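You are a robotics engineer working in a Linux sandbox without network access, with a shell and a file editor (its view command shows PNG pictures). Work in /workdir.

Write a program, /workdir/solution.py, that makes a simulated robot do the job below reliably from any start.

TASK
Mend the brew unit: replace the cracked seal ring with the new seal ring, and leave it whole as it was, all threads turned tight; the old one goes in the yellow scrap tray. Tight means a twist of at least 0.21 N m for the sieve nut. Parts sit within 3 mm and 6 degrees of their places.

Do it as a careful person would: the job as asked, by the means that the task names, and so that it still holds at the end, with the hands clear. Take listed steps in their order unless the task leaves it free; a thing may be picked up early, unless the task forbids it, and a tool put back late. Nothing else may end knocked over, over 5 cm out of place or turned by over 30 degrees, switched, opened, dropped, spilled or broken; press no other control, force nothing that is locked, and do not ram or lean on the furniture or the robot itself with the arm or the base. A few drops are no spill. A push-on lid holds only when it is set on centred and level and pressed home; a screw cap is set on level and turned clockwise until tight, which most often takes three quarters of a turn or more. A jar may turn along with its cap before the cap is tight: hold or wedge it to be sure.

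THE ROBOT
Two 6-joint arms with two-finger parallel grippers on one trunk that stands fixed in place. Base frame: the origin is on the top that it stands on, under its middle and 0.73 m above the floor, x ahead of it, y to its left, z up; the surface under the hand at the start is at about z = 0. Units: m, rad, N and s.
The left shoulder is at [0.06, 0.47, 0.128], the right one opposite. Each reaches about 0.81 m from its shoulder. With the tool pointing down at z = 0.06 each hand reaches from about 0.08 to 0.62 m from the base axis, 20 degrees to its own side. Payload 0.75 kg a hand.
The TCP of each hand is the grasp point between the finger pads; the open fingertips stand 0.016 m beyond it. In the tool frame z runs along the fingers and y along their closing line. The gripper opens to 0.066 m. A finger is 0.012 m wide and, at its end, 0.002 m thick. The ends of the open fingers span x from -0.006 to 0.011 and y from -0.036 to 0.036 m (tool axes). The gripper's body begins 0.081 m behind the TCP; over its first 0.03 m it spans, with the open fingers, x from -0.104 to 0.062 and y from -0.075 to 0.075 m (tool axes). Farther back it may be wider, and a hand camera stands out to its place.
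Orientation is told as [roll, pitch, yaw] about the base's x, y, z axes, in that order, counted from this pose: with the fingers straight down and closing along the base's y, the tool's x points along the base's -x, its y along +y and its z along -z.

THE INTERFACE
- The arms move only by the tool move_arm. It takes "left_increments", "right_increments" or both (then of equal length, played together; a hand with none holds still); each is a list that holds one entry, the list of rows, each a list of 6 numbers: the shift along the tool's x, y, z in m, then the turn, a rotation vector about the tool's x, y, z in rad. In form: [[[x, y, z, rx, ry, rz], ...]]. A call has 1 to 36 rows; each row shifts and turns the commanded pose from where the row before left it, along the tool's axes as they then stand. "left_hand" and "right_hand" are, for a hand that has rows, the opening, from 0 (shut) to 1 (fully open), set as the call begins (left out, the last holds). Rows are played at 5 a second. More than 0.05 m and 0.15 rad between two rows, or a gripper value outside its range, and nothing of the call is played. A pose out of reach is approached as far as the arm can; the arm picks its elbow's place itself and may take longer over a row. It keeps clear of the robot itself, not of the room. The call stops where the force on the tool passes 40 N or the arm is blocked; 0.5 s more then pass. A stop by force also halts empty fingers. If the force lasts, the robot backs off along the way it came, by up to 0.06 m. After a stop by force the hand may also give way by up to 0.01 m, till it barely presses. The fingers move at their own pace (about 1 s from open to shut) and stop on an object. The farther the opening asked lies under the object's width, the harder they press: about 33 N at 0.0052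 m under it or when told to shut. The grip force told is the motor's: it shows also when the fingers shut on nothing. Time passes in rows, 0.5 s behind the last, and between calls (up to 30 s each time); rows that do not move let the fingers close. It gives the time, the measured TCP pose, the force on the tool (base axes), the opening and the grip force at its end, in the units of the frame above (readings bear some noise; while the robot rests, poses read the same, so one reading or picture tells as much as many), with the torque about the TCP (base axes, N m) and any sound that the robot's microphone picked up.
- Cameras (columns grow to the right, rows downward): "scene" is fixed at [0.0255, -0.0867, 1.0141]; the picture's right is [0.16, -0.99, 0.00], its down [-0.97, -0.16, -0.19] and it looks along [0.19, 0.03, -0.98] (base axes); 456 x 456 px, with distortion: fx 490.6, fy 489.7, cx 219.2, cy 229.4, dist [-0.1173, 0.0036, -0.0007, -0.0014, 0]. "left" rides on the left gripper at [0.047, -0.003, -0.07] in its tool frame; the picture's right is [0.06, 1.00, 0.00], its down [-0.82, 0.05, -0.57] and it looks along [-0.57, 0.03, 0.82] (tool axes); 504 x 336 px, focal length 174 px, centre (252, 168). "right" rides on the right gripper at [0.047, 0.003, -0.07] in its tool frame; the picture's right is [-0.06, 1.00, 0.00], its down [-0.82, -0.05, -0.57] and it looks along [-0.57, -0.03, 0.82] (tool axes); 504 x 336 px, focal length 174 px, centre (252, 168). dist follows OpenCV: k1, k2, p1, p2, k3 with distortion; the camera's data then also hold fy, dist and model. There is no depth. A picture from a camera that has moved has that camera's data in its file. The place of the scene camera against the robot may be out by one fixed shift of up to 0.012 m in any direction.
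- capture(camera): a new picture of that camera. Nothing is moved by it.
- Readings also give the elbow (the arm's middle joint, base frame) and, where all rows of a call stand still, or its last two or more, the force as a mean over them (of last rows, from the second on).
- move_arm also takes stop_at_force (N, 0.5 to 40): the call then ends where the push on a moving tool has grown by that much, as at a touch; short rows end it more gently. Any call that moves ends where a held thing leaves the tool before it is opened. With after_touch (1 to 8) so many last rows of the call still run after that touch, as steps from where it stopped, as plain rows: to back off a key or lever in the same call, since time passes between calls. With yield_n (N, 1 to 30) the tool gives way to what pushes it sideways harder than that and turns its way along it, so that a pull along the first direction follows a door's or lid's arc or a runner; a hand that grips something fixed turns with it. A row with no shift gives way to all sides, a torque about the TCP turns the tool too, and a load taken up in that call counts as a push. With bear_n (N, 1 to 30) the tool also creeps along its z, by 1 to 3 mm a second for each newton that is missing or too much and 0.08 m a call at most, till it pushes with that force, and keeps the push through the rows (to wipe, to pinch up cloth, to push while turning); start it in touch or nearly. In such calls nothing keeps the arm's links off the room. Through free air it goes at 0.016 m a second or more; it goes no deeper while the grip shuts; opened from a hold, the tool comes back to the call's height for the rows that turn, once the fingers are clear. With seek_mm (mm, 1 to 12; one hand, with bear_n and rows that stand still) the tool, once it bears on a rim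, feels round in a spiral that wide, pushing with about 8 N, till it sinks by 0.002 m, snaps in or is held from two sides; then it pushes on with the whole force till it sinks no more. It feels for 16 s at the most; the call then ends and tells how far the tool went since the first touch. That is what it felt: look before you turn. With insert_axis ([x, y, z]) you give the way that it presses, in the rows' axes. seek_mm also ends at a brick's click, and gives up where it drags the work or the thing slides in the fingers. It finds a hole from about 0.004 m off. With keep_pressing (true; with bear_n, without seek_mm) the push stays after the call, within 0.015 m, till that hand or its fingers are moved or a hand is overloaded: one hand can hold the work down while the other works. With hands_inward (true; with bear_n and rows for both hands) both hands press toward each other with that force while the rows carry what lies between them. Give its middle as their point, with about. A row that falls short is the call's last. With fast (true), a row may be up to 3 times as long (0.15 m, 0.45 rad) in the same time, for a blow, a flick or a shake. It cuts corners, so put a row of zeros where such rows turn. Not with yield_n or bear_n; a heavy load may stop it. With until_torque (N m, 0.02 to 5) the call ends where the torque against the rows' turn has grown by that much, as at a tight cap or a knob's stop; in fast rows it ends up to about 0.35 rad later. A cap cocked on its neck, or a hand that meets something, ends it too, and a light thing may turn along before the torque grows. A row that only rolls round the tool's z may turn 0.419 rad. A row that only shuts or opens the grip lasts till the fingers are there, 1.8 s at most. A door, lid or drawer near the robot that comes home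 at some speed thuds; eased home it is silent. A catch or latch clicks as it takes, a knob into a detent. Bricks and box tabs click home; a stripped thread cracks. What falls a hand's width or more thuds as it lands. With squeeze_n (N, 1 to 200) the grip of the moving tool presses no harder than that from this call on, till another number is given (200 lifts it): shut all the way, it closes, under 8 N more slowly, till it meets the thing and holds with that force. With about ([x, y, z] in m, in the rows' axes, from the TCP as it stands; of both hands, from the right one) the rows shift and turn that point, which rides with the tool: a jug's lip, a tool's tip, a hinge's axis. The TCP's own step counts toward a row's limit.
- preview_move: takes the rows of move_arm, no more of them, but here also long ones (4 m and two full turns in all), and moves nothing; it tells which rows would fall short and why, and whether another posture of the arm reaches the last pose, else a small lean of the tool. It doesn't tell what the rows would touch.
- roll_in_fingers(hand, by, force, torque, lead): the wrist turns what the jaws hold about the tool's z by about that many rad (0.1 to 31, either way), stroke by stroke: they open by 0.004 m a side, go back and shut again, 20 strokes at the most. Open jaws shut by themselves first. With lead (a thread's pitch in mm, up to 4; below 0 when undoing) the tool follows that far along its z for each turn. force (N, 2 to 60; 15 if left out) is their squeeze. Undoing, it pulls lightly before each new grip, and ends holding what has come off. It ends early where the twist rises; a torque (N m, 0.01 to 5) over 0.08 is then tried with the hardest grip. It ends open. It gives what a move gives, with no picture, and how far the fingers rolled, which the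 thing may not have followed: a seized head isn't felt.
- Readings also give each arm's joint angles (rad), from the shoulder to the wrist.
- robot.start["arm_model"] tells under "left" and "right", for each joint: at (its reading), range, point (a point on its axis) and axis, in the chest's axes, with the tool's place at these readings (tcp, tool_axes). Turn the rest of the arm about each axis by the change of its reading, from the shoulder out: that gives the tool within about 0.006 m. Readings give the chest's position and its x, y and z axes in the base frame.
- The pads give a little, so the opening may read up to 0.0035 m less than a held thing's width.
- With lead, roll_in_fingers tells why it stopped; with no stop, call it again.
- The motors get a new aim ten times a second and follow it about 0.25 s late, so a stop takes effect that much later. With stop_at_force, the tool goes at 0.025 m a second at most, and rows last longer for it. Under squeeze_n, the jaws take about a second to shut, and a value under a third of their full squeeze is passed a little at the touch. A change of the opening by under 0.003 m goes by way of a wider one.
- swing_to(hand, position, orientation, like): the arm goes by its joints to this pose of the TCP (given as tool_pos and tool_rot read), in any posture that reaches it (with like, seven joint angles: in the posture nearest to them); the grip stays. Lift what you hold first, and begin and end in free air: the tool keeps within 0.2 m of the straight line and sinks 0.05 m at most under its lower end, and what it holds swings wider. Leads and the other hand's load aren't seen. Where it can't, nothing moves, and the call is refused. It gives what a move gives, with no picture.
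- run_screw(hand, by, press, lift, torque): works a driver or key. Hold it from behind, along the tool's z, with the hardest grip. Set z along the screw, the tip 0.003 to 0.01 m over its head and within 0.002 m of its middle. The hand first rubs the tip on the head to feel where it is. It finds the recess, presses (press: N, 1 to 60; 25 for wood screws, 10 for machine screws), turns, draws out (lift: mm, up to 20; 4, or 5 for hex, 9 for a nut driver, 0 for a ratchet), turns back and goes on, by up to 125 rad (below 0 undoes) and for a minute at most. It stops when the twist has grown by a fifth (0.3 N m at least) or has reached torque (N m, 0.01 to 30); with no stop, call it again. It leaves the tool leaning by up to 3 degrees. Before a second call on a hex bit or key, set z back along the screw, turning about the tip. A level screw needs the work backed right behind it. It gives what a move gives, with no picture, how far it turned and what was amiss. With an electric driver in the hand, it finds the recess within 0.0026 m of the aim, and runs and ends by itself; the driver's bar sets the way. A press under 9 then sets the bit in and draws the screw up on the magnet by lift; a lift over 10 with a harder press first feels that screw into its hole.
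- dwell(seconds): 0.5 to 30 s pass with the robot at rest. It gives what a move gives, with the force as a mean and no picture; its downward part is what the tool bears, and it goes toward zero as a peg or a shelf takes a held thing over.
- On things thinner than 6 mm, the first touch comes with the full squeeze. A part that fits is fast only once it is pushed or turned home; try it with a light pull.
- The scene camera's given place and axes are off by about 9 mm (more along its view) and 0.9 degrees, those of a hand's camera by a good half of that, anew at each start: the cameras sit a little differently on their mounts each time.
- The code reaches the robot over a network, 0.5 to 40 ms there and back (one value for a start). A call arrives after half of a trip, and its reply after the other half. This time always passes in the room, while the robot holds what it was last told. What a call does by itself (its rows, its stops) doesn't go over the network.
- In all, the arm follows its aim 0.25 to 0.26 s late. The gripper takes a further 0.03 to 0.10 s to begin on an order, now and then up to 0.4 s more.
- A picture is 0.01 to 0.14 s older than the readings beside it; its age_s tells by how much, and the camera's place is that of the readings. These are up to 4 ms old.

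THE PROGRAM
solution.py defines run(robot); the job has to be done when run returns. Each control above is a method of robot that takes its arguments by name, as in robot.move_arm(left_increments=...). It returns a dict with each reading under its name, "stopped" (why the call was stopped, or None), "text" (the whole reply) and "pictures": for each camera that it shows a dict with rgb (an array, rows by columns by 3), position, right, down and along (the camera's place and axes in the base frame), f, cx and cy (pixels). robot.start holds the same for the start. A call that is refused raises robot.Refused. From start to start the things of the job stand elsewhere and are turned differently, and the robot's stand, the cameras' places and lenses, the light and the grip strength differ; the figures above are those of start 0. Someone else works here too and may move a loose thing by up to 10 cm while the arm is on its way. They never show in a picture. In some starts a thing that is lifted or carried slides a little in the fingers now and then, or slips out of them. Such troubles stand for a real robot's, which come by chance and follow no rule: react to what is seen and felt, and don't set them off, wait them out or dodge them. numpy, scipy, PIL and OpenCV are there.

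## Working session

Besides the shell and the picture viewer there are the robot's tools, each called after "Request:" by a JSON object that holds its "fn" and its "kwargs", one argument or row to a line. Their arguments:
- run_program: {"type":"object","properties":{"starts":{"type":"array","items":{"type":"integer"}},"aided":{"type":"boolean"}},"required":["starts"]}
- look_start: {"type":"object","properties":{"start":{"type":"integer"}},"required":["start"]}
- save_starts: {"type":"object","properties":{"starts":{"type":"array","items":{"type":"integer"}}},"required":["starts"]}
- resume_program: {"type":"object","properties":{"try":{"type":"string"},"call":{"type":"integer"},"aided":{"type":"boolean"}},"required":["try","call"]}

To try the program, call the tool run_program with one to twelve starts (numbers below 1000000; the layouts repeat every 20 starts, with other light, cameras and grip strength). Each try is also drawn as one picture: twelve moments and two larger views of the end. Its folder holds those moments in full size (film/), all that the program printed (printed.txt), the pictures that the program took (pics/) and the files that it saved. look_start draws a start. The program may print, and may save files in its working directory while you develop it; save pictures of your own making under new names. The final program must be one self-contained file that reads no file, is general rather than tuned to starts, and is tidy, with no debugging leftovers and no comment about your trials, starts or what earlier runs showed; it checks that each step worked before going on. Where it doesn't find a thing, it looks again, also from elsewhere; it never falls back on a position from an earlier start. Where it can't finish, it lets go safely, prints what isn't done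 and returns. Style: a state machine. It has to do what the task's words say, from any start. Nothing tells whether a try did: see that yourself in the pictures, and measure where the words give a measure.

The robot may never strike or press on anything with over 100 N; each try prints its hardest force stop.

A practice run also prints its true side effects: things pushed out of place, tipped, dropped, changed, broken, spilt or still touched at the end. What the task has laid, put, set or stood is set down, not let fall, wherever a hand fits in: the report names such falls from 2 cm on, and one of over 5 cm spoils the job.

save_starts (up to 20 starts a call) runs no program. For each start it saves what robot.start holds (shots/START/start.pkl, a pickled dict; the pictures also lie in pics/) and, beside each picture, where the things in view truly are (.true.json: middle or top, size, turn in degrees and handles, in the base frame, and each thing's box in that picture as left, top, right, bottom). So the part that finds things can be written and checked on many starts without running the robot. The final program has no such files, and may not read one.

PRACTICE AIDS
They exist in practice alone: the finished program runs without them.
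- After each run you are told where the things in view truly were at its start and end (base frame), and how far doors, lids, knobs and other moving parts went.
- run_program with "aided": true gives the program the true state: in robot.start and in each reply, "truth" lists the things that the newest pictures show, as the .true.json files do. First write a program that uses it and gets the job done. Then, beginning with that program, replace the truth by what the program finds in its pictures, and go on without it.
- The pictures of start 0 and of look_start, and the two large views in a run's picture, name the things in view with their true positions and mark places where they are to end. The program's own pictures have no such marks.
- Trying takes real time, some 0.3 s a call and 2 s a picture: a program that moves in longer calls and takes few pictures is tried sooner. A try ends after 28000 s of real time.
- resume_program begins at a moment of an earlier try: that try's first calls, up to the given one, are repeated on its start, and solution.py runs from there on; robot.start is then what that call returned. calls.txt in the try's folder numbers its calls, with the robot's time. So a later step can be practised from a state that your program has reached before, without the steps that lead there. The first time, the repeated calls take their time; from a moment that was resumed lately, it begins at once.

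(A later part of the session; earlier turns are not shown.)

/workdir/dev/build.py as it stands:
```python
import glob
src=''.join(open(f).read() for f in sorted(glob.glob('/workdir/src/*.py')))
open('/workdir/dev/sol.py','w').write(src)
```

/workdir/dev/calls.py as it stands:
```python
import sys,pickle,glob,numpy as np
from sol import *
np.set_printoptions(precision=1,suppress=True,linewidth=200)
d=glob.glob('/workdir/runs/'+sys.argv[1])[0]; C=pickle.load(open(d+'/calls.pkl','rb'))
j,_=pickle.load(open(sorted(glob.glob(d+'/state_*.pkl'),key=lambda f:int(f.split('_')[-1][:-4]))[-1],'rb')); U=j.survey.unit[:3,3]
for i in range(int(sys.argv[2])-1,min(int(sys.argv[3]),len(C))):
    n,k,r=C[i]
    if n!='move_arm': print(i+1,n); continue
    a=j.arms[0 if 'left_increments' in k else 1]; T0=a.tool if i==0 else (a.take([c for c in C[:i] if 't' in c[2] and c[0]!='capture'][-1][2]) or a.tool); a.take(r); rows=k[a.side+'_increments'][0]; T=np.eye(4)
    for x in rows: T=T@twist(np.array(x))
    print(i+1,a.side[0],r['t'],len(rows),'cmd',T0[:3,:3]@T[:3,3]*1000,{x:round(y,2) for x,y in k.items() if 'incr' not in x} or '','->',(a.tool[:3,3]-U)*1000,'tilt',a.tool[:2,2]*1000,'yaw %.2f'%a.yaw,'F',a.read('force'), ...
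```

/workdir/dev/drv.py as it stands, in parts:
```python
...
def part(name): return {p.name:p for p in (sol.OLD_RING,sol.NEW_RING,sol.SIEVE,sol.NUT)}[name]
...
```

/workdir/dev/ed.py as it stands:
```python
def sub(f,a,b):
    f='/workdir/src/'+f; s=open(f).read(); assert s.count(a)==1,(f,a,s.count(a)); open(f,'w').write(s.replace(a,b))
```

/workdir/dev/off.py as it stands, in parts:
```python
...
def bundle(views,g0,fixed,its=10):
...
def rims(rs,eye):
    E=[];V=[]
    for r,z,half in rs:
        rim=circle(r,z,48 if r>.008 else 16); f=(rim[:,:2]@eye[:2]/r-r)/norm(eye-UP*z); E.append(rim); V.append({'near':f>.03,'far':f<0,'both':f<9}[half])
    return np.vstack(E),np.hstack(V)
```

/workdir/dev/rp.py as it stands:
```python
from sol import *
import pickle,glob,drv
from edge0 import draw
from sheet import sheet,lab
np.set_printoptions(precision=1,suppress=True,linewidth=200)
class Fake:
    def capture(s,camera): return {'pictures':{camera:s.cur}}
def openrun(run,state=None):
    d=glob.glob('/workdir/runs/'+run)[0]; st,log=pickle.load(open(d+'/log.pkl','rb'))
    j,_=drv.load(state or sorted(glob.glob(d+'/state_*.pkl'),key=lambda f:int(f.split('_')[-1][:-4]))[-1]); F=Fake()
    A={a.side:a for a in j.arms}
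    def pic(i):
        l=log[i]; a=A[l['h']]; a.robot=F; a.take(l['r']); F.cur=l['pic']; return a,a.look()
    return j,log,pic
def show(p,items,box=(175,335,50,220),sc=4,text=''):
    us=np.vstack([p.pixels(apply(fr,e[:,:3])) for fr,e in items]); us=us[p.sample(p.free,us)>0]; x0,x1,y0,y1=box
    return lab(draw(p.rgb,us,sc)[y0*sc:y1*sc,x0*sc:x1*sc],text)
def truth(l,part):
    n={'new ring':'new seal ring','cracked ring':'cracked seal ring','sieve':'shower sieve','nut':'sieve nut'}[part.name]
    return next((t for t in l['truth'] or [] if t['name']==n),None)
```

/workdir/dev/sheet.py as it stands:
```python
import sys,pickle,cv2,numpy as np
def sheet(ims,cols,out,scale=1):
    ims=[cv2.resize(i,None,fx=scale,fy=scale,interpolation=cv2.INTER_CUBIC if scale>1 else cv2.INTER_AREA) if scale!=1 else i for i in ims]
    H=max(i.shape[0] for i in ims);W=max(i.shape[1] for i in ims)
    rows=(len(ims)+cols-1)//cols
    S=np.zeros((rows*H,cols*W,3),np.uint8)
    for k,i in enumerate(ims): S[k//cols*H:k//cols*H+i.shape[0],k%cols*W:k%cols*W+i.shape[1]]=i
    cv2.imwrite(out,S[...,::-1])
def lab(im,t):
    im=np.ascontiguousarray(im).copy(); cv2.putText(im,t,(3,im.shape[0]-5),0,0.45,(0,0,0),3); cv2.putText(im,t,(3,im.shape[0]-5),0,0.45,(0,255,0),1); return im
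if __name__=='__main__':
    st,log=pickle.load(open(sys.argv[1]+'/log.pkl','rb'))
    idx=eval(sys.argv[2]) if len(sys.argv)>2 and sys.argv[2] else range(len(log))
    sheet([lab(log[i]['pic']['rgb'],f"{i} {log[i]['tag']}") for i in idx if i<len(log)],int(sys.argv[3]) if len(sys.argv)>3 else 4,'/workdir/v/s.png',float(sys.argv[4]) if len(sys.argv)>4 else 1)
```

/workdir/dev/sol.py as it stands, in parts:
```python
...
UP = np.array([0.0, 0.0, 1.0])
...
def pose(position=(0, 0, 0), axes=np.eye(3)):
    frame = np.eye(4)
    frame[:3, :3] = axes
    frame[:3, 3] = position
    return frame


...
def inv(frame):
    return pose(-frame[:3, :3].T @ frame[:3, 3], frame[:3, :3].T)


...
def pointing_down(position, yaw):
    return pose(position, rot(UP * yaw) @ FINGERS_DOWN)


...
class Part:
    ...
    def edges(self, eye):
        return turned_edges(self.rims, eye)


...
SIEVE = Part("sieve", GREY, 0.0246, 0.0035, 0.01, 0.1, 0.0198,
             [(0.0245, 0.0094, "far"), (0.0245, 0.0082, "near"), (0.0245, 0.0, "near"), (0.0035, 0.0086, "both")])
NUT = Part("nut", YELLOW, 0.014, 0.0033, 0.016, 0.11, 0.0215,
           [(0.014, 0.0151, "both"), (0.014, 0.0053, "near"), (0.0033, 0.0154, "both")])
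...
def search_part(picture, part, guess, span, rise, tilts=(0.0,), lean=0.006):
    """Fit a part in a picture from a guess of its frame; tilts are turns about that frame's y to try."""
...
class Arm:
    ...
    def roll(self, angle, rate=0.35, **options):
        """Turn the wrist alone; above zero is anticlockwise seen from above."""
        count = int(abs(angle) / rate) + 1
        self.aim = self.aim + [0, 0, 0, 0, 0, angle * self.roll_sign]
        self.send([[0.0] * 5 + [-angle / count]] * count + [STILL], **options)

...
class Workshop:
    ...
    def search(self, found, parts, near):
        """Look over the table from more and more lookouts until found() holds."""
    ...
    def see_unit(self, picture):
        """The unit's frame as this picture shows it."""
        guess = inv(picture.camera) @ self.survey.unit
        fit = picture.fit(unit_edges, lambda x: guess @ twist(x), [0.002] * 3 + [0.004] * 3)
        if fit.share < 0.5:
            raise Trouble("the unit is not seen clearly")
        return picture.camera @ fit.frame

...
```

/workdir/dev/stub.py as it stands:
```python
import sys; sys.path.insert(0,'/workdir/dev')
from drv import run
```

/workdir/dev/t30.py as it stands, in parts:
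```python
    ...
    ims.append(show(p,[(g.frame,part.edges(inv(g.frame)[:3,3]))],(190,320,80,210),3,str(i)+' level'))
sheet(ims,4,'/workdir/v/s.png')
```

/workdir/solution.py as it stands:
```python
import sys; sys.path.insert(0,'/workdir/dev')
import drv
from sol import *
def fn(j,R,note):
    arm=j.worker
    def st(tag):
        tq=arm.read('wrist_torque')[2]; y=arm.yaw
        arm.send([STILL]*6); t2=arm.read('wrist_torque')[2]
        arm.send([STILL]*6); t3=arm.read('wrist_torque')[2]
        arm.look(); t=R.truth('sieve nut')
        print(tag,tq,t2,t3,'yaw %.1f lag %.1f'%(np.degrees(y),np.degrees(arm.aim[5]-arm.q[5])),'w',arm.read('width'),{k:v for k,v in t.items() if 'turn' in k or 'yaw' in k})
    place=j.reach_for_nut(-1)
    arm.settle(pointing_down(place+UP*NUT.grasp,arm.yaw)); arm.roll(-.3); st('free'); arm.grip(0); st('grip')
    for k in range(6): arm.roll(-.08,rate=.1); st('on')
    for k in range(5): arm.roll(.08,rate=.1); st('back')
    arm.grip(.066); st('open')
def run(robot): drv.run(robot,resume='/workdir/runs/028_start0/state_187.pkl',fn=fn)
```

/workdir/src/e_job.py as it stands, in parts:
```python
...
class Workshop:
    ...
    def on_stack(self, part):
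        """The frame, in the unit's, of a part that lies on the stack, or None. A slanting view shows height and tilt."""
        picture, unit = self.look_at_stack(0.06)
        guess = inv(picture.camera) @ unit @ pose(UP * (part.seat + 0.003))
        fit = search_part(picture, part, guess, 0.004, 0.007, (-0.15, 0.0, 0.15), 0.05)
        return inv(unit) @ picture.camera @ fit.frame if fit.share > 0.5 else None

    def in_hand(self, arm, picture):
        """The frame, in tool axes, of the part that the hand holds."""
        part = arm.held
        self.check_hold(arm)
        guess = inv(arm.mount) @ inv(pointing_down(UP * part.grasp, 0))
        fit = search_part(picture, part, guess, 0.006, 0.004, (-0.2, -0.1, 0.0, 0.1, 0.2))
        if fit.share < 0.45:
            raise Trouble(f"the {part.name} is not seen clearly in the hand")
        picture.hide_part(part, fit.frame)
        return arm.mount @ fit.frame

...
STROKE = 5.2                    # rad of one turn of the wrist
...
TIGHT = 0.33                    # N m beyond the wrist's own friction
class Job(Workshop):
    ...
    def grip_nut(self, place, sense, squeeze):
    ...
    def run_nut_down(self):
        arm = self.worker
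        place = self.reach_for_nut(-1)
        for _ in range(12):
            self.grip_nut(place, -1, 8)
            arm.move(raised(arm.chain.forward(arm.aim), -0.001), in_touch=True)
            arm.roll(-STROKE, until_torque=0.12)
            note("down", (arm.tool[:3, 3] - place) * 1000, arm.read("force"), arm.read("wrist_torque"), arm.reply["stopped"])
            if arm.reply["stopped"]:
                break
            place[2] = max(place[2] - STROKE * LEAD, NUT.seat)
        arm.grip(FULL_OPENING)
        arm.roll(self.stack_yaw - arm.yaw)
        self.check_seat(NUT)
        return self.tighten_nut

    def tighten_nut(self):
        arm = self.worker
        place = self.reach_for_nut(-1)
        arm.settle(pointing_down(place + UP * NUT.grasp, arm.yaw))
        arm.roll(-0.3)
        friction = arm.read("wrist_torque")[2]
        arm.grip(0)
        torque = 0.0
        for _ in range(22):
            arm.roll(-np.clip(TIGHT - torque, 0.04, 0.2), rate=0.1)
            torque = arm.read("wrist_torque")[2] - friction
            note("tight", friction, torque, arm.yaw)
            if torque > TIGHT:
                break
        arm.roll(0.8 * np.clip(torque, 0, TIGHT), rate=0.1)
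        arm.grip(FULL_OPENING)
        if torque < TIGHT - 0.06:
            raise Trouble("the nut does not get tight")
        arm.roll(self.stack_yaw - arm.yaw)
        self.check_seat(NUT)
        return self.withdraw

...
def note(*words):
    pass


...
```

```bash
cd /workdir/dev && python3 - <<'E'
from ed import sub
sub('e_job.py',"""        arm.roll(0.8 * np.clip(torque, 0, TIGHT), rate=0.1)
""","")
sub('e_job.py',"""        fit = search_part(picture, part, guess, 0.006, 0.004, (-0.2, -0.1, 0.0, 0.1, 0.2))
""","""        fit = search_part(picture, part, guess, 0.006, 0.004)
        tilted = search_part(picture, part, guess, 0.006, 0.004, (-0.4, -0.2, 0.0, 0.2, 0.4))
        note("held", part.name, fit.x[:3] * 1000, fit.hits, fit.share, tilted.x[:5] * 1000, tilted.hits)
        if tilted.hits > 1.25 * fit.hits:
            fit = tilted
""")
sub('e_job.py',"""        return inv(unit) @ picture.camera @ fit.frame if fit.share > 0.5 else None
""","""        frame, eye = inv(unit) @ picture.camera @ fit.frame, (inv(unit) @ picture.camera)[:3, 3]
        sight = eye - frame[:3, 3]
        frame[:3, 3] -= sight * (sight[:2] @ frame[:2, 3]) / (sight[:2] @ sight[:2])
        return frame if fit.share > 0.5 else None
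""")
sub('e_job.py',"""            self.grip_nut(place, -1, 8)
""","""            self.grip_nut(place, -1, 15)
""")
sub('e_job.py',"""arm.roll(-STROKE, until_torque=0.12)""","""arm.roll(-STROKE, 0.35 if place[2] > NUT.seat + 0.0016 else 0.15, until_torque=0.12)""")
E
python3 build.py; cp stub.py ../solution.py
```

```text
(no output)
```

Request:
{"fn": "run_program", "kwargs": {
  "starts": [1,2,3,4,5,6],
  "aided": true
}}

```text
start 1: the program ran to its end; ended at 510 s after 296 calls; force stops 0; side effects: none; picture: runs/030_start1/film.png
truly, at the start (base frame, m): new seal ring middle [0.056, -0.171, 0.004], turned -69.0 degrees; shower sieve middle [0.21, 0.14, 0.105], turned -90.0 degrees; sieve nut middle [0.21, 0.14, 0.118], turned -90.0 degrees; cracked seal ring middle [0.21, 0.14, 0.096], turned -90.0 degrees; yellow scrap tray top [0.288, -0.131, 0.004], turned -83.0 degrees; scrap tray middle [0.288, -0.131, 0.013], turned -83.0 degrees; leaflet middle [0.503, 0.071, 0.133], turned -96.0 degrees
truly, at the end (base frame, m): new seal ring middle [0.21, 0.14, 0.096], turned -70.0 degrees; shower sieve middle [0.209, 0.14, 0.105], turned -90.0 degrees; sieve nut middle [0.21, 0.14, 0.118], turned 13.0 degrees; cracked seal ring middle [0.287, -0.133, 0.008], turned -89.0 degrees; yellow scrap tray top [0.288, -0.131, 0.004], turned -83.0 degrees; scrap tray middle [0.288, -0.131, 0.013], turned -83.0 degrees; leaflet middle [0.503, 0.071, 0.133], turned -96.0 degrees

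start 2: the program ran to its end; ended at 328 s after 190 calls; force stops 0; side effects: none; picture: runs/030_start2/film.png
truly, at the start (base frame, m): new seal ring middle [0.211, -0.063, 0.004], turned -75.0 degrees; shower sieve middle [0.31, 0.14, 0.105], turned -90.0 degrees; sieve nut middle [0.31, 0.14, 0.118], turned -90.0 degrees; cracked seal ring middle [0.31, 0.14, 0.096], turned -90.0 degrees; yellow scrap tray top [0.406, -0.112, 0.004], turned -101.0 degrees; scrap tray middle [0.406, -0.112, 0.013], turned -101.0 degrees; leaflet middle [0.614, 0.04, 0.133], turned -82.0 degrees
truly, at the end (base frame, m): new seal ring middle [0.31, 0.14, 0.096], turned -93.0 degrees; shower sieve middle [0.311, 0.14, 0.105], turned -96.0 degrees; sieve nut middle [0.223, 0.259, 0.008], turned 75.0 degrees; cracked seal ring middle [0.403, -0.115, 0.008], turned -145.0 degrees; yellow scrap tray top [0.406, -0.112, 0.004], turned -101.0 degrees; scrap tray middle [0.406, -0.112, 0.013], turned -101.0 degrees
EXC Trouble('the nut is not in the hand')

start 3: the program ran to its end; ended at 525 s after 291 calls; force stops 0; side effects: none; picture: runs/030_start3/film.png
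truly, at the start (base frame, m): new seal ring middle [0.16, -0.044, 0.004], turned 23.0 degrees; shower sieve middle [0.31, 0.09, 0.105], turned -90.0 degrees; sieve nut middle [0.31, 0.09, 0.118], turned -90.0 degrees; cracked seal ring middle [0.31, 0.09, 0.096], turned -90.0 degrees; yellow scrap tray top [0.323, -0.271, 0.004], turned -78.0 degrees; scrap tray middle [0.323, -0.271, 0.013], turned -78.0 degrees; leaflet middle [0.611, 0.132, 0.133], turned -96.0 degrees
truly, at the end (base frame, m): new seal ring middle [0.31, 0.09, 0.096], turned 23.0 degrees; shower sieve middle [0.31, 0.09, 0.105], turned -91.0 degrees; sieve nut middle [0.31, 0.09, 0.118], turned -78.0 degrees; cracked seal ring middle [0.325, -0.272, 0.008], turned -89.0 degrees; yellow scrap tray top [0.323, -0.271, 0.004], turned -78.0 degrees; scrap tray middle [0.323, -0.271, 0.013], turned -78.0 degrees

start 4: the program ran to its end; ended at 497 s after 281 calls; force stops 0; side effects: none; picture: runs/030_start4/film.png
truly, at the start (base frame, m): new seal ring middle [0.158, -0.167, 0.004], turned 19.0 degrees; shower sieve middle [0.31, 0.14, 0.105], turned -90.0 degrees; sieve nut middle [0.31, 0.14, 0.118], turned -90.0 degrees; cracked seal ring middle [0.31, 0.14, 0.096], turned -90.0 degrees; yellow scrap tray top [0.379, -0.155, 0.004], turned -69.0 degrees; scrap tray middle [0.379, -0.155, 0.013], turned -69.0 degrees; leaflet middle [0.574, 0.194, 0.133], turned -105.0 degrees
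truly, at the end (base frame, m): new seal ring middle [0.31, 0.14, 0.096], turned 21.0 degrees; shower sieve middle [0.31, 0.141, 0.105], turned 75.0 degrees; sieve nut middle [0.31, 0.14, 0.118], turned 7.0 degrees; cracked seal ring middle [0.379, -0.157, 0.008], turned -85.0 degrees; yellow scrap tray top [0.379, -0.155, 0.004], turned -69.0 degrees; scrap tray middle [0.379, -0.155, 0.013], turned -69.0 degrees; leaflet middle [0.574, 0.194, 0.133], turned -105.0 degrees

start 5: the program ran to its end; ended at 188 s after 100 calls; force stops 1, the hardest at 40 N; side effects: brew seal worn is still touched; picture: runs/030_start5/film.png
truly, at the start (base frame, m): new seal ring middle [0.026, -0.26, 0.004], turned -112.0 degrees; shower sieve middle [0.16, 0.09, 0.105], turned -90.0 degrees; sieve nut middle [0.16, 0.09, 0.118], turned -90.0 degrees; cracked seal ring middle [0.16, 0.09, 0.096], turned -90.0 degrees; yellow scrap tray top [0.211, -0.247, 0.004], turned -87.0 degrees; notepad middle [0.42, 0.52, 0.004], turned -83.0 degrees; scrap tray middle [0.211, -0.247, 0.013], turned -87.0 degrees; leaflet middle [0.35, 0.158, 0.133], turned -86.0 degrees
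truly, at the end (base frame, m): new seal ring middle [0.026, -0.26, 0.004], turned -112.0 degrees; shower sieve middle [0.063, 0.261, 0.005], turned -108.0 degrees; sieve nut middle [0.123, 0.238, 0.008], turned 111.0 degrees; cracked seal ring middle [0.15, 0.082, 0.099], turned -53.0 degrees; yellow scrap tray top [0.211, -0.247, 0.004], turned -87.0 degrees; leaflet middle [0.35, 0.158, 0.133], turned -86.0 degrees; scrap tray middle [0.211, -0.247, 0.013], turned -87.0 degrees
EXC Trouble('the left arm was stopped on its way')

start 6: the program ran to its end; ended at 173 s after 89 calls; force stops 0; side effects: none; picture: runs/030_start6/film.png
truly, at the start (base frame, m): new seal ring middle [0.118, 0.15, 0.004], turned -132.0 degrees; shower sieve middle [0.21, 0.09, 0.105], turned -90.0 degrees; sieve nut middle [0.21, 0.09, 0.118], turned -90.0 degrees; cracked seal ring middle [0.21, 0.09, 0.096], turned -90.0 degrees; yellow scrap tray top [0.097, -0.171, 0.004], turned -53.0 degrees; leaflet middle [0.447, 0.122, 0.133], turned -74.0 degrees; scrap tray middle [0.097, -0.171, 0.013], turned -53.0 degrees; notepad middle [0.47, 0.52, 0.004], turned -83.0 degrees
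truly, at the end (base frame, m): new seal ring middle [0.118, 0.15, 0.004], turned -132.0 degrees; shower sieve middle [0.21, 0.09, 0.105], turned -90.0 degrees; sieve nut middle [0.156, 0.233, 0.008], turned 3.0 degrees; cracked seal ring middle [0.21, 0.09, 0.096], turned -90.0 degrees; yellow scrap tray top [0.097, -0.171, 0.004], turned -53.0 degrees; leaflet middle [0.447, 0.122, 0.133], turned -74.0 degrees; scrap tray middle [0.097, -0.171, 0.013], turned -53.0 degrees; notepad middle [0.47, 0.52, 0.004], turned -83.0 degrees
EXC Trouble('the nut is not in the hand')
```

```bash
cd /workdir && for s in 2 5 6; do echo == $s; grep -v '^  ' runs/030_start$s/notes.txt | tail -7 | cut -c1-180; done; cd dev; python3 calls.py 030_start2 185 190 | cut -c1-170;  python3 calls.py 030_start5 96 100| cut -c1-250; python3 calls.py 030_start6 86 89| cut -c1-170; grep -h "tight \|NOT\|seat " ../runs/030_start[134]/notes.txt | cut -c1-120
```

```text
== 2
c176 p31 t303 align sieve [ 0.1  0.3 -0.3  1.   3.6 -1.8] [-2.6 -0.   0.5 -0.1  2.8  0. ] 
c177 p31 t306 lowered [ 1.   0.2  1.8 -3.7  0.5  2.6] [-2.5, 2.5, 1.3] 
c181 p32 t311 seat sieve [  0.   -0.1 100.  -12.3  46.9   0. ] | sieve(311, 140, 105, 0)
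c181 p32 t311 STATE start_nut 
c190 p33 t328 EXC ~~~~~~~~~^^^^^^^^^^
sol.Trouble: the nut is not in the hand
 
== 5
c74 p12 t145 STATE park_sieve | nut(123, 238, 8, 0)
c84 p14 t163 held sieve [-0.9 -0.2 -2.1] 49 0.68 [-1.1 -0.1 -1.7 -0.3 19.7] 49 | sieve(67, 259, 47, 1)
c89 p15 t169 STATE remove_old_ring | sieve(63, 261, 5, 0)
c99 p16 t185 STATE scrap_old_ring 
c100 p16 t188 EXC , line 1069, in scrap_old_ring
sol.Trouble: the left arm was stopped on its way
 
== 6
c78 p10 t153 undo [-0.2 -0.3 23. ] [3.3, -7.6, 1.3] [0.25, 0.18, -0.01] None 
c85 p10 t166 undo [-0.2 -0.5 23.4] [1.8, -3.4, -0.6] [0.07, -0.03, -0.02] None 
c86 p10 t168 pull 6.15 [1.8, -4.5, -2.8] 
c87 p10 t169 STATE park_nut 
c89 p11 t173 EXC "/workdir/dev/sol.py", line 1054, in park_nut
sol.Trouble: the nut is not in the hand
 | nut(156, 233, 8, 0)
185 l 320.0 6 cmd [  0.3  -0.5 -13.9]  -> [-87.8 132.1  19.7] tilt [ 3.8 -4. ] yaw 1.60 F [1.9, -2.0, 3.1] 0.08 w 0.0655 
186 l 321.3 4 cmd [ 1.6 -0.7  1.4]  -> [-88.9 133.3  19.3] tilt [-1.1  3. ] yaw 1.60 F [-2.1, 1.6, -1.1] 0.09 w 0.0655 
187 l 322.6 4 cmd [ 1.7 -1.4  1.1]  -> [-86.6 133.4  19.4] tilt [-0.6 -5.3] yaw 1.59 F [-0.9, 0.4, 0.3] -0.03 w 0.0655 
188 l 323.9 4 cmd [-1.6 -0.6  0.2]  -> [-88.2 133.   19.6] tilt [-1.2 -0. ] yaw 1.61 F [-1.5, 2.6, -0.9] 0.13 w 0.0655 
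189 l 325.2 1 cmd [0. 0. 0.] {'squeeze_n': 200, 'left_hand': 0.0} -> [-88.6 133.2  19.7] tilt [0.  4.1] yaw 1.60 F [0.2, 1.3, 1.8] 0.08 w 0.0265 
190 l 327.5 8 cmd [-0.4  0.2 37.4]  -> [-90.  133.8  53.8] tilt [-3.1 10. ] yaw 1.61 F [-2.0, 2.7, -0.4] 0.04 w 0.0 stopped in row 8 (left hand): the held thing left the 
96 l 180.0 4 cmd [-1.7 -2.1 -3. ]  -> [  2.6  -1.4 110.9] tilt [ 2.1 -7.6] yaw 0.01 F [1.3, -3.9, 1.1] -0.01 w 0.0657 
97 l 181.3 4 cmd [ 0.6  1.4 -2.9]  -> [  2.3   0.8 111.3] tilt [-4.6  2.5] yaw -0.00 F [-2.6, 9.0, -0.8] -0.04 w 0.0657 
98 l 182.7 1 cmd [0. 0. 0.] {'squeeze_n': 200, 'left_hand': 0.0} -> [  2.5   0.6 111.6] tilt [-4.6  2.5] yaw -0.00 F [-1.7, 6.5, 0.1] 0.03 w 0.0524 
99 l 184.8 8 cmd [ 0.4  0.6 41.8]  -> [  2.3   1.4 145.5] tilt [-4.9  4.4] yaw -0.00 F [-0.2, 0.7, -5.4] -0.01 w 0.0524 
100 l 187.8 17 cmd [-95.8 -21.5 -93.3]  -> [-14.4 -11.9 106. ] tilt [ 64.2 -41. ] yaw 0.87 F [0.1, -1.5, -2.1] -0.1 w 0.052 stopped in row 12 (left hand): the force on the tool passed its limit at 40 N (the readings are from after the stop); the comm
86 l 167.7 5 cmd [0.2 0.7 6.9]  -> [  0.7  -0.5 145.5] tilt [ 2.6 -6.7] yaw 1.40 F [1.8, -4.5, -2.8] -0.03 w 0.0264 
87 l 169.3 5 cmd [ 0.4  1.2 12.9]  -> [  0.7  -0.3 157. ] tilt [-0.9  0. ] yaw 1.40 F [1.6, -2.7, -4.4] -0.01 w 0.0264 
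88 l 172.7 13 cmd [ -65.8  136.6 -115. ]  -> [-47.6 143.2  62.1] tilt [ 4.9 -7.5] yaw 1.29 F [0.5, -1.1, 4.4] -0.05 w 0.0001 
89 capture
c171 p29 t298 seat new ring [ 0.  -0.4 92.3 -1.2 24.6  0. ] | new(210, 140, 96, 0)
c200 p34 t338 seat sieve [  0.   -1.2  99.9 -43.   -0.    0. ] | sieve(209, 140, 105, 0)
c279 p41 t486 seat nut [  0.   -0.4 110.2 -19.6   2.7   0. ] | nut(210, 140, 118, 0)
c288 p43 t498 tight 0.02 0.22 0.99 
c289 p43 t499 tight 0.02 0.33 0.89 
c290 p43 t500 tight 0.02 0.33 0.85 
c291 p43 t500 tight 0.02 0.36 0.81 
c295 p44 t505 seat nut [  0.   -0.8 110.4 -35.5   2.1   0. ] 
c153 p27 t275 seat new ring [ 0.  -1.1 91.9 12.  29.5 -0. ] | new(310, 90, 96, 0)
c186 p32 t323 seat sieve [  0.   -0.2  97.7 -11.2  78.6   0. ] | sieve(310, 90, 105, 0)
c275 p41 t502 seat nut [  0.   -0.4 110.1 -31.1   5.6   0. ] | nut(310, 90, 118, 0)
c286 p43 t516 tight 0.02 0.35 1.14 
c290 p44 t520 seat nut [  0.   -0.  109.5 -13.7  25.1   0. ] 
c165 p30 t288 seat new ring [ 0.  -1.  92.   9.2  7.  -0. ] | new(310, 140, 96, 0)
c186 p34 t326 seat sieve [  0.   -0.9 100.2 -57.2   8.   -0. ] | sieve(310, 141, 105, 0)
c265 p41 t473 seat nut [  0.   -1.1 110.8 -27.3 -31.   -0. ] | nut(310, 140, 118, 0)
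c276 p43 t487 tight 0.02 0.41 1.22 
c280 p44 t492 seat nut [  0.   -1.  110.8 -23.7 -22.6  -0. ] 
```

```bash
cd /workdir && for p in "cracked ring" "new ring" sieve nut; do grep -h "held $p" runs/030_start[1234]/notes.txt | sed 's/^c[0-9]* p[0-9]* t[0-9]* held //; s/ \+/ /g' | cut -c1-110 | head -13; done; for s in 1 3 4; do echo $s $(grep -c " undo " runs/030_start$s/notes.txt) $(grep -c " down " runs/030_start$s/notes.txt); grep " down " runs/030_start$s/notes.txt | tail -1 | cut -c1-120; done
```

```text
cracked ring [-2.6 0.1 -0.6] 84 0.89 [ -2.5 0.1 -0.9 2.7 -13.7] 86 | old(146, -84, 39, 1)
cracked ring [-2. -0.1 -1. ] 90 0.96 [-2.2 -0.1 -0.5 -1.2 20.2] 86 | old(287, -132, 48, 0)
cracked ring [-1.3 0. -0.9] 75 0.82 [-1.4 0.1 -0.4 -1.5 27.5] 83 | old(154, 1, 46, 1)
cracked ring [-1. -0.2 -0.3] 75 0.81 [-1.3 -0.1 0.6 -0.1 36.1] 86 | old(401, -112, 47, 0)
cracked ring [-1.6 0.1 0.6] 75 0.81 [-1.5 0.1 0.4 -2.6 -5.4] 77 | old(129, 67, 47, 1)
cracked ring [-1.6 -0.2 0.2] 91 0.97 [-1.7 -0.2 0.3 -7.8 4.9] 91 | old(325, -272, 49, 1)
cracked ring [-1.5 0.3 -0.1] 86 0.91 [-1.5 0.3 -0. 1.4 2.4] 86 | old(161, -7, 46, 1)
cracked ring [-1.3 -0.1 -0.5] 83 0.88 [-1.4 -0.1 -0.3 -3.3 8.8] 86 | old(378, -157, 49, 1)
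new ring [-2. -0. -0.9] 81 0.87 [-2. -0.1 -0.6 0.1 18.7] 91 | new(148, -76, 43, 1)
new ring [-2.6 -0.1 0.9] 74 0.8 [-2.6 -0.1 1.4 0.4 28.1] 75 | new(207, 141, 134, 1)
new ring [-2.6 -0. 0.9] 80 0.87 [-2.6 -0. 0.9 -1.9 1.7] 80 | new(210, 140, 108, 0)
new ring [-1.9 -0. -0.2] 71 0.77 [-2.1 -0.1 0.6 2.4 34.3] 77 | new(310, 141, 132, 1)
new ring [-2. 0.1 -0.1] 78 0.85 [-2. 0.1 -0.1 1.4 0.6] 78 | new(310, 141, 108, 0)
new ring [-2. 0. -0.] 79 0.86 [-2.1 0. 0. 2.1 3. ] 80 | new(310, 140, 107, 0)
new ring [-1.3 -0.1 0.7] 73 0.78 [-1.4 -0.1 1.2 -0.8 23.4] 79 | new(309, 92, 131, 1)
new ring [-1.3 0.2 0.7] 78 0.82 [ -1.2 0.2 0.5 -5.4 -10.3] 78 | new(310, 91, 107, 0)
new ring [-1.3 0.1 0.7] 80 0.85 [ -1.2 0.2 0.4 -6.2 -11.1] 81 | new(310, 90, 107, 0)
new ring [-2.8 -0.2 -0.9] 84 0.88 [-2.9 -0.2 -0.7 -2.8 13.4] 88 | new(171, -6, 43, 1)
new ring [-0.1 0.1 0.7] 70 0.77 [-0.4 -0. 1.1 1.9 21. ] 66 | new(309, 140, 132, 1)
new ring [-0. 0.3 0.5] 63 0.68 [-0.3 0.2 0.9 -1.7 18.6] 57 | new(309, 140, 108, 1)
sieve [-2.1 -0. 0.7] 59 0.81 [-2.1 -0. 0.8 -1.7 5.6] 56 | sieve(79, 248, 46, 1)
sieve [-2.3 -0.3 -0.3] 44 0.59 [-3.4 -0.2 2.2 -0. 98.1] 53 | sieve(206, 142, 134, 1)
sieve [-2.2 -0.2 -0.4] 47 0.63 [-3.4 -0.1 2.2 -0.4 97.8] 54 | sieve(209, 140, 129, 0)
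sieve [-2.2 -0.2 -0.5] 46 0.61 [-3.3 -0. 2. -0. 93.7] 58 | sieve(209, 141, 128, 0)
sieve [-2.2 -0. 0.9] 55 0.75 [-2.5 -0. 0.5 -1.3 80.8] 52 | sieve(161, 251, 47, 1)
sieve [-2.7 -0.1 0.7] 50 0.7 [-3.4 -0.2 0.9 0.3 98. ] 51 | sieve(304, 141, 131, 1)
sieve [-2.6 -0. 0.5] 57 0.79 [-3. 0.1 0.3 1.9 84. ] 55 | sieve(309, 140, 126, 0)
sieve [-0.9 0.4 -4.1] 49 0.66 [-1.8 0.1 -2.3 -1.2 70.5] 55 | sieve(251, 274, 49, 1)
sieve [-1.8 -0.1 -1.4] 45 0.61 [-2.5 -0. -0.6 -0.2 87.7] 55 | sieve(306, 91, 133, 1)
sieve [-1.8 -0.1 -1.4] 42 0.57 [-2.5 -0.1 -0.6 0.1 84.7] 51 | sieve(309, 91, 128, 0)
sieve [-1.8 -0. -1.5] 43 0.58 [-2.9 -0.2 0.2 0.9 98.3] 52 | sieve(309, 88, 132, 1)
sieve [-1.6 0.1 -0.3] 58 0.81 [ -1.4 0.1 -0.5 -2.3 -11.3] 61 | sieve(259, 301, 50, 1)
sieve [-2.5 0. -0.1] 52 0.72 [-2.4 -0. -0.2 2.3 -8.7] 51 | sieve(307, 142, 133, 1)
nut [0.6 0.1 1.5] 36 0.75 [-0.1 0.1 2. -0.9 49.3] 38 | nut(180, 277, 49, 0)
nut [-0.2 0.1 -0.2] 34 0.74 [-1.2 0. 0.5 -0.4 74.8] 33 | nut(209, 142, 135, 1)
nut [-0.1 0. -0.5] 37 0.8 [-1.2 0.1 0.4 -1. 75.4] 35 | nut(210, 141, 128, 1)
nut [-0.4 0. -0. ] 34 0.74 [-1.8 0.2 1.1 -1.1 86.5] 33 | nut(209, 140, 129, 0)
nut [ 1.8 -0. -0.2] 38 0.78 [ 1. -0. 0.4 -0.8 51.3] 40 | nut(223, 272, 48, 0)
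nut [0.4 0.1 1.8] 38 0.79 [-0.7 0.1 2.7 -1. 67.8] 40 | nut(221, 218, 50, 1)
nut [-1. 0.1 0.4] 33 0.69 [-1.9 0. 1.2 0.5 71.6] 36 | nut(309, 90, 137, 1)
nut [-0.9 0.1 0.3] 33 0.69 [ -4.5 -0.1 4.1 0.3 131. ] 30 | nut(311, 89, 129, 0)
nut [-1.6 -0. 1.3] 33 0.7 [-3.6 0.1 3.3 -0.3 59.6] 31 | nut(311, 90, 129, 0)
nut [ 1.3 -0.1 -0.1] 41 0.87 [ 0.8 -0.1 0.2 -0.1 39.1] 43 | nut(210, 264, 50, 0)
nut [-0.2 0.1 2.5] 35 0.74 [-1.4 -0. 3.4 -0.1 79.3] 39 | nut(309, 141, 138, 1)
nut [-0. 0.1 2.3] 39 0.83 [-1.1 0. 3.1 -1. 71.3] 39 | nut(310, 140, 129, 0)
nut [-0.3 0.1 2.6] 38 0.81 [-1.2 -0. 3.3 0.2 69.7] 39 | nut(310, 141, 129, 0)
1 8 7
c275 p40 t481 down [-0.4 -0.4 20.2] [1.0, -1.1, -0.2] [0.21, 0.15, -0.25] stopped in row 25 (left hand): the torque grew
3 8 7
c271 p40 t496 down [-0.3  1.5 20.1] [-2.2, 3.4, 0.5] [-0.14, -0.13, -0.13] stopped in row 25 (left hand): the torque gre
4 8 7
c261 p40 t468 down [-0.   0.2 20.3] [0.5, -1.1, 0.1] [0.24, 0.17, -0.22] stopped in row 12 (left hand): the torque grew 
```

```bash
cd /workdir/dev && cat >> rp.py <<'E'
import re
def noted(run,pat):
    d=glob.glob('/workdir/runs/'+run)[0]
    return [int(l.split()[1][1:]) for l in open(d+'/notes.txt') if re.search(pat,l)]
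E
cat > t31.py <<'E'
from rp import *
import off
for part,g0,model,fixed in ((SIEVE,dict(rf=23.7,zf=10,rn=24.5,zn=8.2,rb=24.5,zb=0,ri=3.5,zi=8.6),lambda D:[(D['rf'],D['zf'],'far'),(D['rn'],D['zn'],'near'),(D['rb'],D['zb'],'near'),(D['ri'],D['zi'],'both')],('rb','zb')),
     (NUT,dict(rf=14,zf=15.1,rn=14,zn=15.1,rb=14,zb=5.3,ri=3.3,zi=15.4),lambda D:[(D['rf'],D['zf'],'far'),(D['rn'],D['zn'],'near'),(D['rb'],D['zb'],'near'),(D['ri'],D['zi'],'both')],('rn','zb'))):
    V=[];ims=[]
    for s in (1,2,3,4):
        run=f'030_start{s}'; j,log,pic=openrun(run)
        for i in noted(run,'held '+part.name)[:3]:
            a,p=pic(i); p.free[3:-3,3:-3]=1; guess=inv(a.mount)@inv(pointing_down(UP*part.grasp,0))
            g=search_part(p,part,guess,.006,.004); f=search_part(p,part,guess,.006,.004,(-.4,-.2,0,.2,.4))
            print(s,i,g.x[:3]*1000,g.hits,round(g.share,2),f.x[:5]*1000,f.hits)
            V.append(dict(p=p,T=g.frame,T0=guess@pose(g.x[:3]),sig=[.004]*3+[.008,.008,.001],m=lambda D,eye:off.rims(model(D),eye)))
            ims.append(show(p,[(g.frame,part.edges(inv(g.frame)[:3,3]))],(190,320,80,210),3,f'{s} {i}'))
    off.bundle(V,g0,fixed)
    if part is SIEVE: keep=ims[1::3]
sheet(keep+ims[1::3],4,'/workdir/v/s.png')
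E
python3 t31.py
```

```text
1 14 [-2.05 -0.01  0.65] 70 0.8 [-2.08 -0.01  0.69 -1.62  3.68] 68
1 31 [-2.74 -0.07  1.91] 60 0.7 [ -3.43  -0.11   2.09  -0.16 101.59] 67
1 32 [-2.72 -0.06  1.9 ] 59 0.69 [-3.34 -0.09  2.12 -0.21 94.53] 69
2 14 [-2.15 -0.05  0.81] 66 0.77 [-2.13 -0.04  0.79 -0.58 -3.93] 67
2 30 [-2.71 -0.08  0.63] 62 0.73 [-3.27 -0.11  0.76  1.18 94.19] 67
2 31 [-2.65 -0.05  0.57] 68 0.8 [-3.18 -0.04  0.64  1.61 89.59] 66
3 14 [-1.41  0.41 -2.16] 54 0.63 [-2.2   0.07 -0.6  -2.38 71.35] 62
3 29 [-2.02 -0.1  -0.78] 50 0.58 [-2.81 -0.03  0.96  0.89 86.86] 62
3 30 [-2.27 -0.07  0.71] 49 0.57 [-2.85 -0.07  1.03  1.4  87.36] 61
4 14 [-1.59  0.07 -0.25] 67 0.78 [-1.56  0.06 -0.29 -1.88 -4.43] 69
4 32 [-2.51  0.11 -0.14] 63 0.73 [ -2.34   0.05  -0.31   2.09 -10.69] 65
4 33 [-2.37  0.13 -0.28] 67 0.78 [-2.8   0.06 -0.52  0.2  43.33] 66
{'rf': 24.48, 'zf': 9.02, 'rn': 24.62, 'zn': 12.06, 'rb': 24.5, 'zb': -0.0, 'ri': 3.52, 'zi': 8.5} 0.29772722348570824
[0.06 0.34 0.08 0.43 0.   0.   0.03 0.33]
1 11 [0.68 0.16 1.35] 44 0.69 [ 0.01  0.15  1.79 -1.38 51.  ] 48
1 36 [ 1.39  0.17 -2.11] 42 0.66 [-1.09  0.21  0.23 -1.45 71.36] 46
1 37 [-0.09  0.   -0.47] 47 0.73 [-0.14  0.05 -0.52 -0.53  9.86] 47
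2 11 [ 1.8  -0.07 -0.22] 45 0.7 [ 1.26 -0.04  0.09 -0.66 48.15] 47
3 11 [0.48 0.05 1.64] 44 0.69 [-0.56  0.05  2.49 -1.4  66.31] 50
3 36 [-0.82  0.09  0.24] 41 0.64 [-1.65  0.14  0.9  -0.74 64.88] 48
3 37 [-0.66  0.05  0.06] 39 0.61 [-1.75  0.17  0.94 -0.89 67.61] 46
4 11 [ 1.31 -0.04 -0.04] 50 0.77 [ 0.75 -0.03  0.22 -0.84 41.9 ] 56
4 36 [-0.35  0.07  2.66] 45 0.7 [-1.66  0.    3.68  0.59 85.38] 45
4 37 [-0.14  0.12  2.45] 48 0.75 [-0.92  0.15  3.14 -1.87 28.26] 47
{'rf': 14.06, 'zf': 14.94, 'rn': 14.0, 'zn': 15.81, 'rb': 14.66, 'zb': 5.3, 'ri': 3.52, 'zi': 14.91} 0.21894308179616928
[0.07 0.23 0.   0.25 0.09 0.   0.03 0.23]
```

View /workdir/v/s.png

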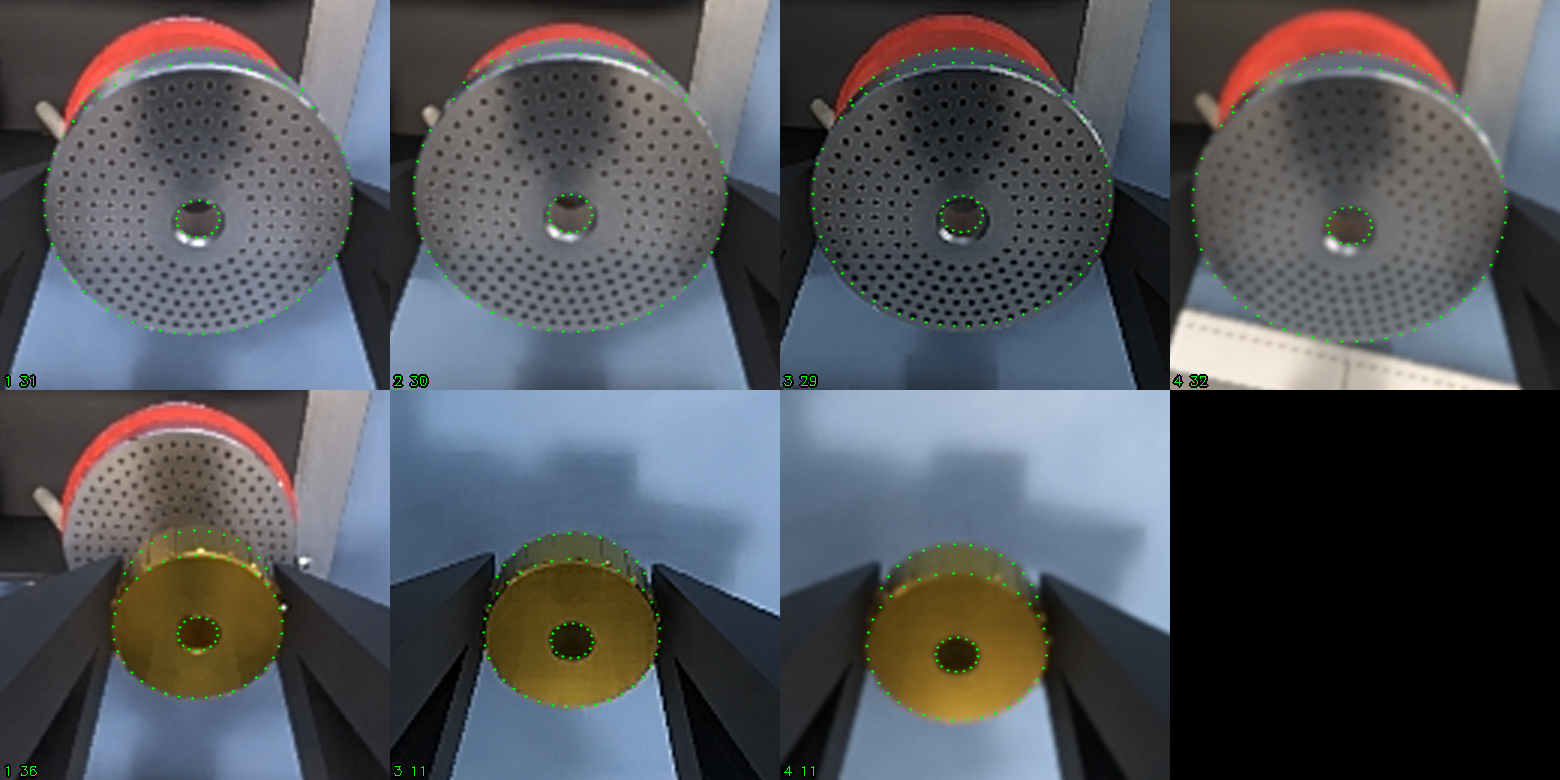

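```bash
cd /workdir/dev && cat > t32.py <<'E'
from rp import *
M={SIEVE:[SIEVE.rims,[(.0245,.0092,'far'),(.024,.01,'near'),(.0245,0,'near'),(.0035,.0086,'both')],[(.0245,.0092,'far'),(.0245,0,'near'),(.0035,.0086,'both')],[(.0245,.0092,'far'),(.0238,.01,'near'),(.0245,0.0003,'near'),(.0035,.0088,'both')]],
   NUT:[NUT.rims,[(.014,.015,'far'),(.0139,.0156,'near'),(.014,.004,'near'),(.0035,.015,'both')],[(.014,.0152,'both'),(.014,.0046,'near'),(.0035,.015,'both')]]}
D={SIEVE:([],[]),NUT:([],[])}
for run in ['028_start0']+[f'030_start{s}' for s in (1,2,3,4,5,6)]:
    j,log,pic=openrun(run)
    for part in M:
        for i in noted(run,'held '+part.name):
            a,p=pic(i); p.free[3:-3,3:-3]=1; D[part][0].append((p,inv(a.mount)@inv(pointing_down(UP*part.grasp,0))))
        for i in noted(run,'seat '+part.name)+(noted(run,r't\d+ nut')[:1] if part is NUT and '030' in run else []):
            a,p=pic(i); D[part][1].append((p,inv(p.camera)@j.see_unit(p)))
for part in M:
    for rims in M[part]:
        part.rims=rims; X=[];Y=[]
        for p,guess in D[part][0]:
            g=search_part(p,part,guess,.006,.004); f=search_part(p,part,guess,.006,.004,(-.4,-.2,0,.2,.4)); X.append([*g.x[[0,2]]*1000,g.share*100,f.x[4]*1000,f.hits/g.hits*100])
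        for p,U in D[part][1]:
            f=search_part(p,part,U@pose(UP*(part.seat+.003)),.004,.007,(-.15,0,.15),.05); fr=inv(U)@f.frame; s=inv(U)[:3,3]-fr[:3,3]; c=fr[:3,3]-s*(s[:2]@fr[:2,3])/(s[:2]@s[:2])
            Y.append([fr[0,3]*1000,(c[2]-part.seat)*1000,*f.x[3:5]*1000,f.share*100])
        print(part.name,'hand',np.mean(X,0),np.std(X,0),'\n     stack',np.mean(Y,0),np.std(Y,0))
E
python3 t32.py
```

```text
sieve hand [ -2.2   0.5  71.1  58.1 107.3] [ 0.5  1.1  7.1 41.5 10.1] 
     stack [  0.5  -0.4 -37.2  29.6  71. ] [ 0.5  1.  21.7 29.2  3.8]
sieve hand [ -2.1   0.2  71.8  45.7 102.2] [ 1.1  1.9  9.1 96.8 12.7] 
     stack [  2.3  -0.2   5.7 -51.9  71.5] [ 2.2  1.5 15.4 53.5  3.1]
sieve hand [ -2.3   0.5  70.7  71.4 111. ] [ 0.5  1.1  9.5 84.7 11.7] 
     stack [  4.8   0.6 -12.8 -34.4  70.6] [ 3.3  2.1 51.7 63.1  2.9]
sieve hand [ -2.    0.   70.4  45.5 102.8] [  1.5   2.2   9.5 118.4   9.5] 
     stack [  0.7  -1.1  18.2 -73.5  72.5] [ 4.2  3.  23.5 35.8  2.7]
nut hand [  0.1   0.6  70.1  55.7 106. ] [ 0.8  1.3  5.5 21.7  7.5] 
     stack [  0.1   0.1 -22.9   4.9  83.7] [ 2.4  0.6 12.9 21.6  4. ]
nut hand [  0.8  -0.   81.7  24.5 102.2] [ 0.7  1.2  8.8 16.7  5.1] 
     stack [  0.2   0.2 -27.  -19.4  77.1] [ 2.6  0.6 10.4 27.6  3.2]
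nut hand [  0.9  -0.3  76.6  54.6 108.9] [ 0.8  1.3  8.1 16.4  9.3] 
     stack [  0.7   0.2 -25.8   0.5  78.7] [ 3.1  0.8 10.7 30.3  4.4]
```

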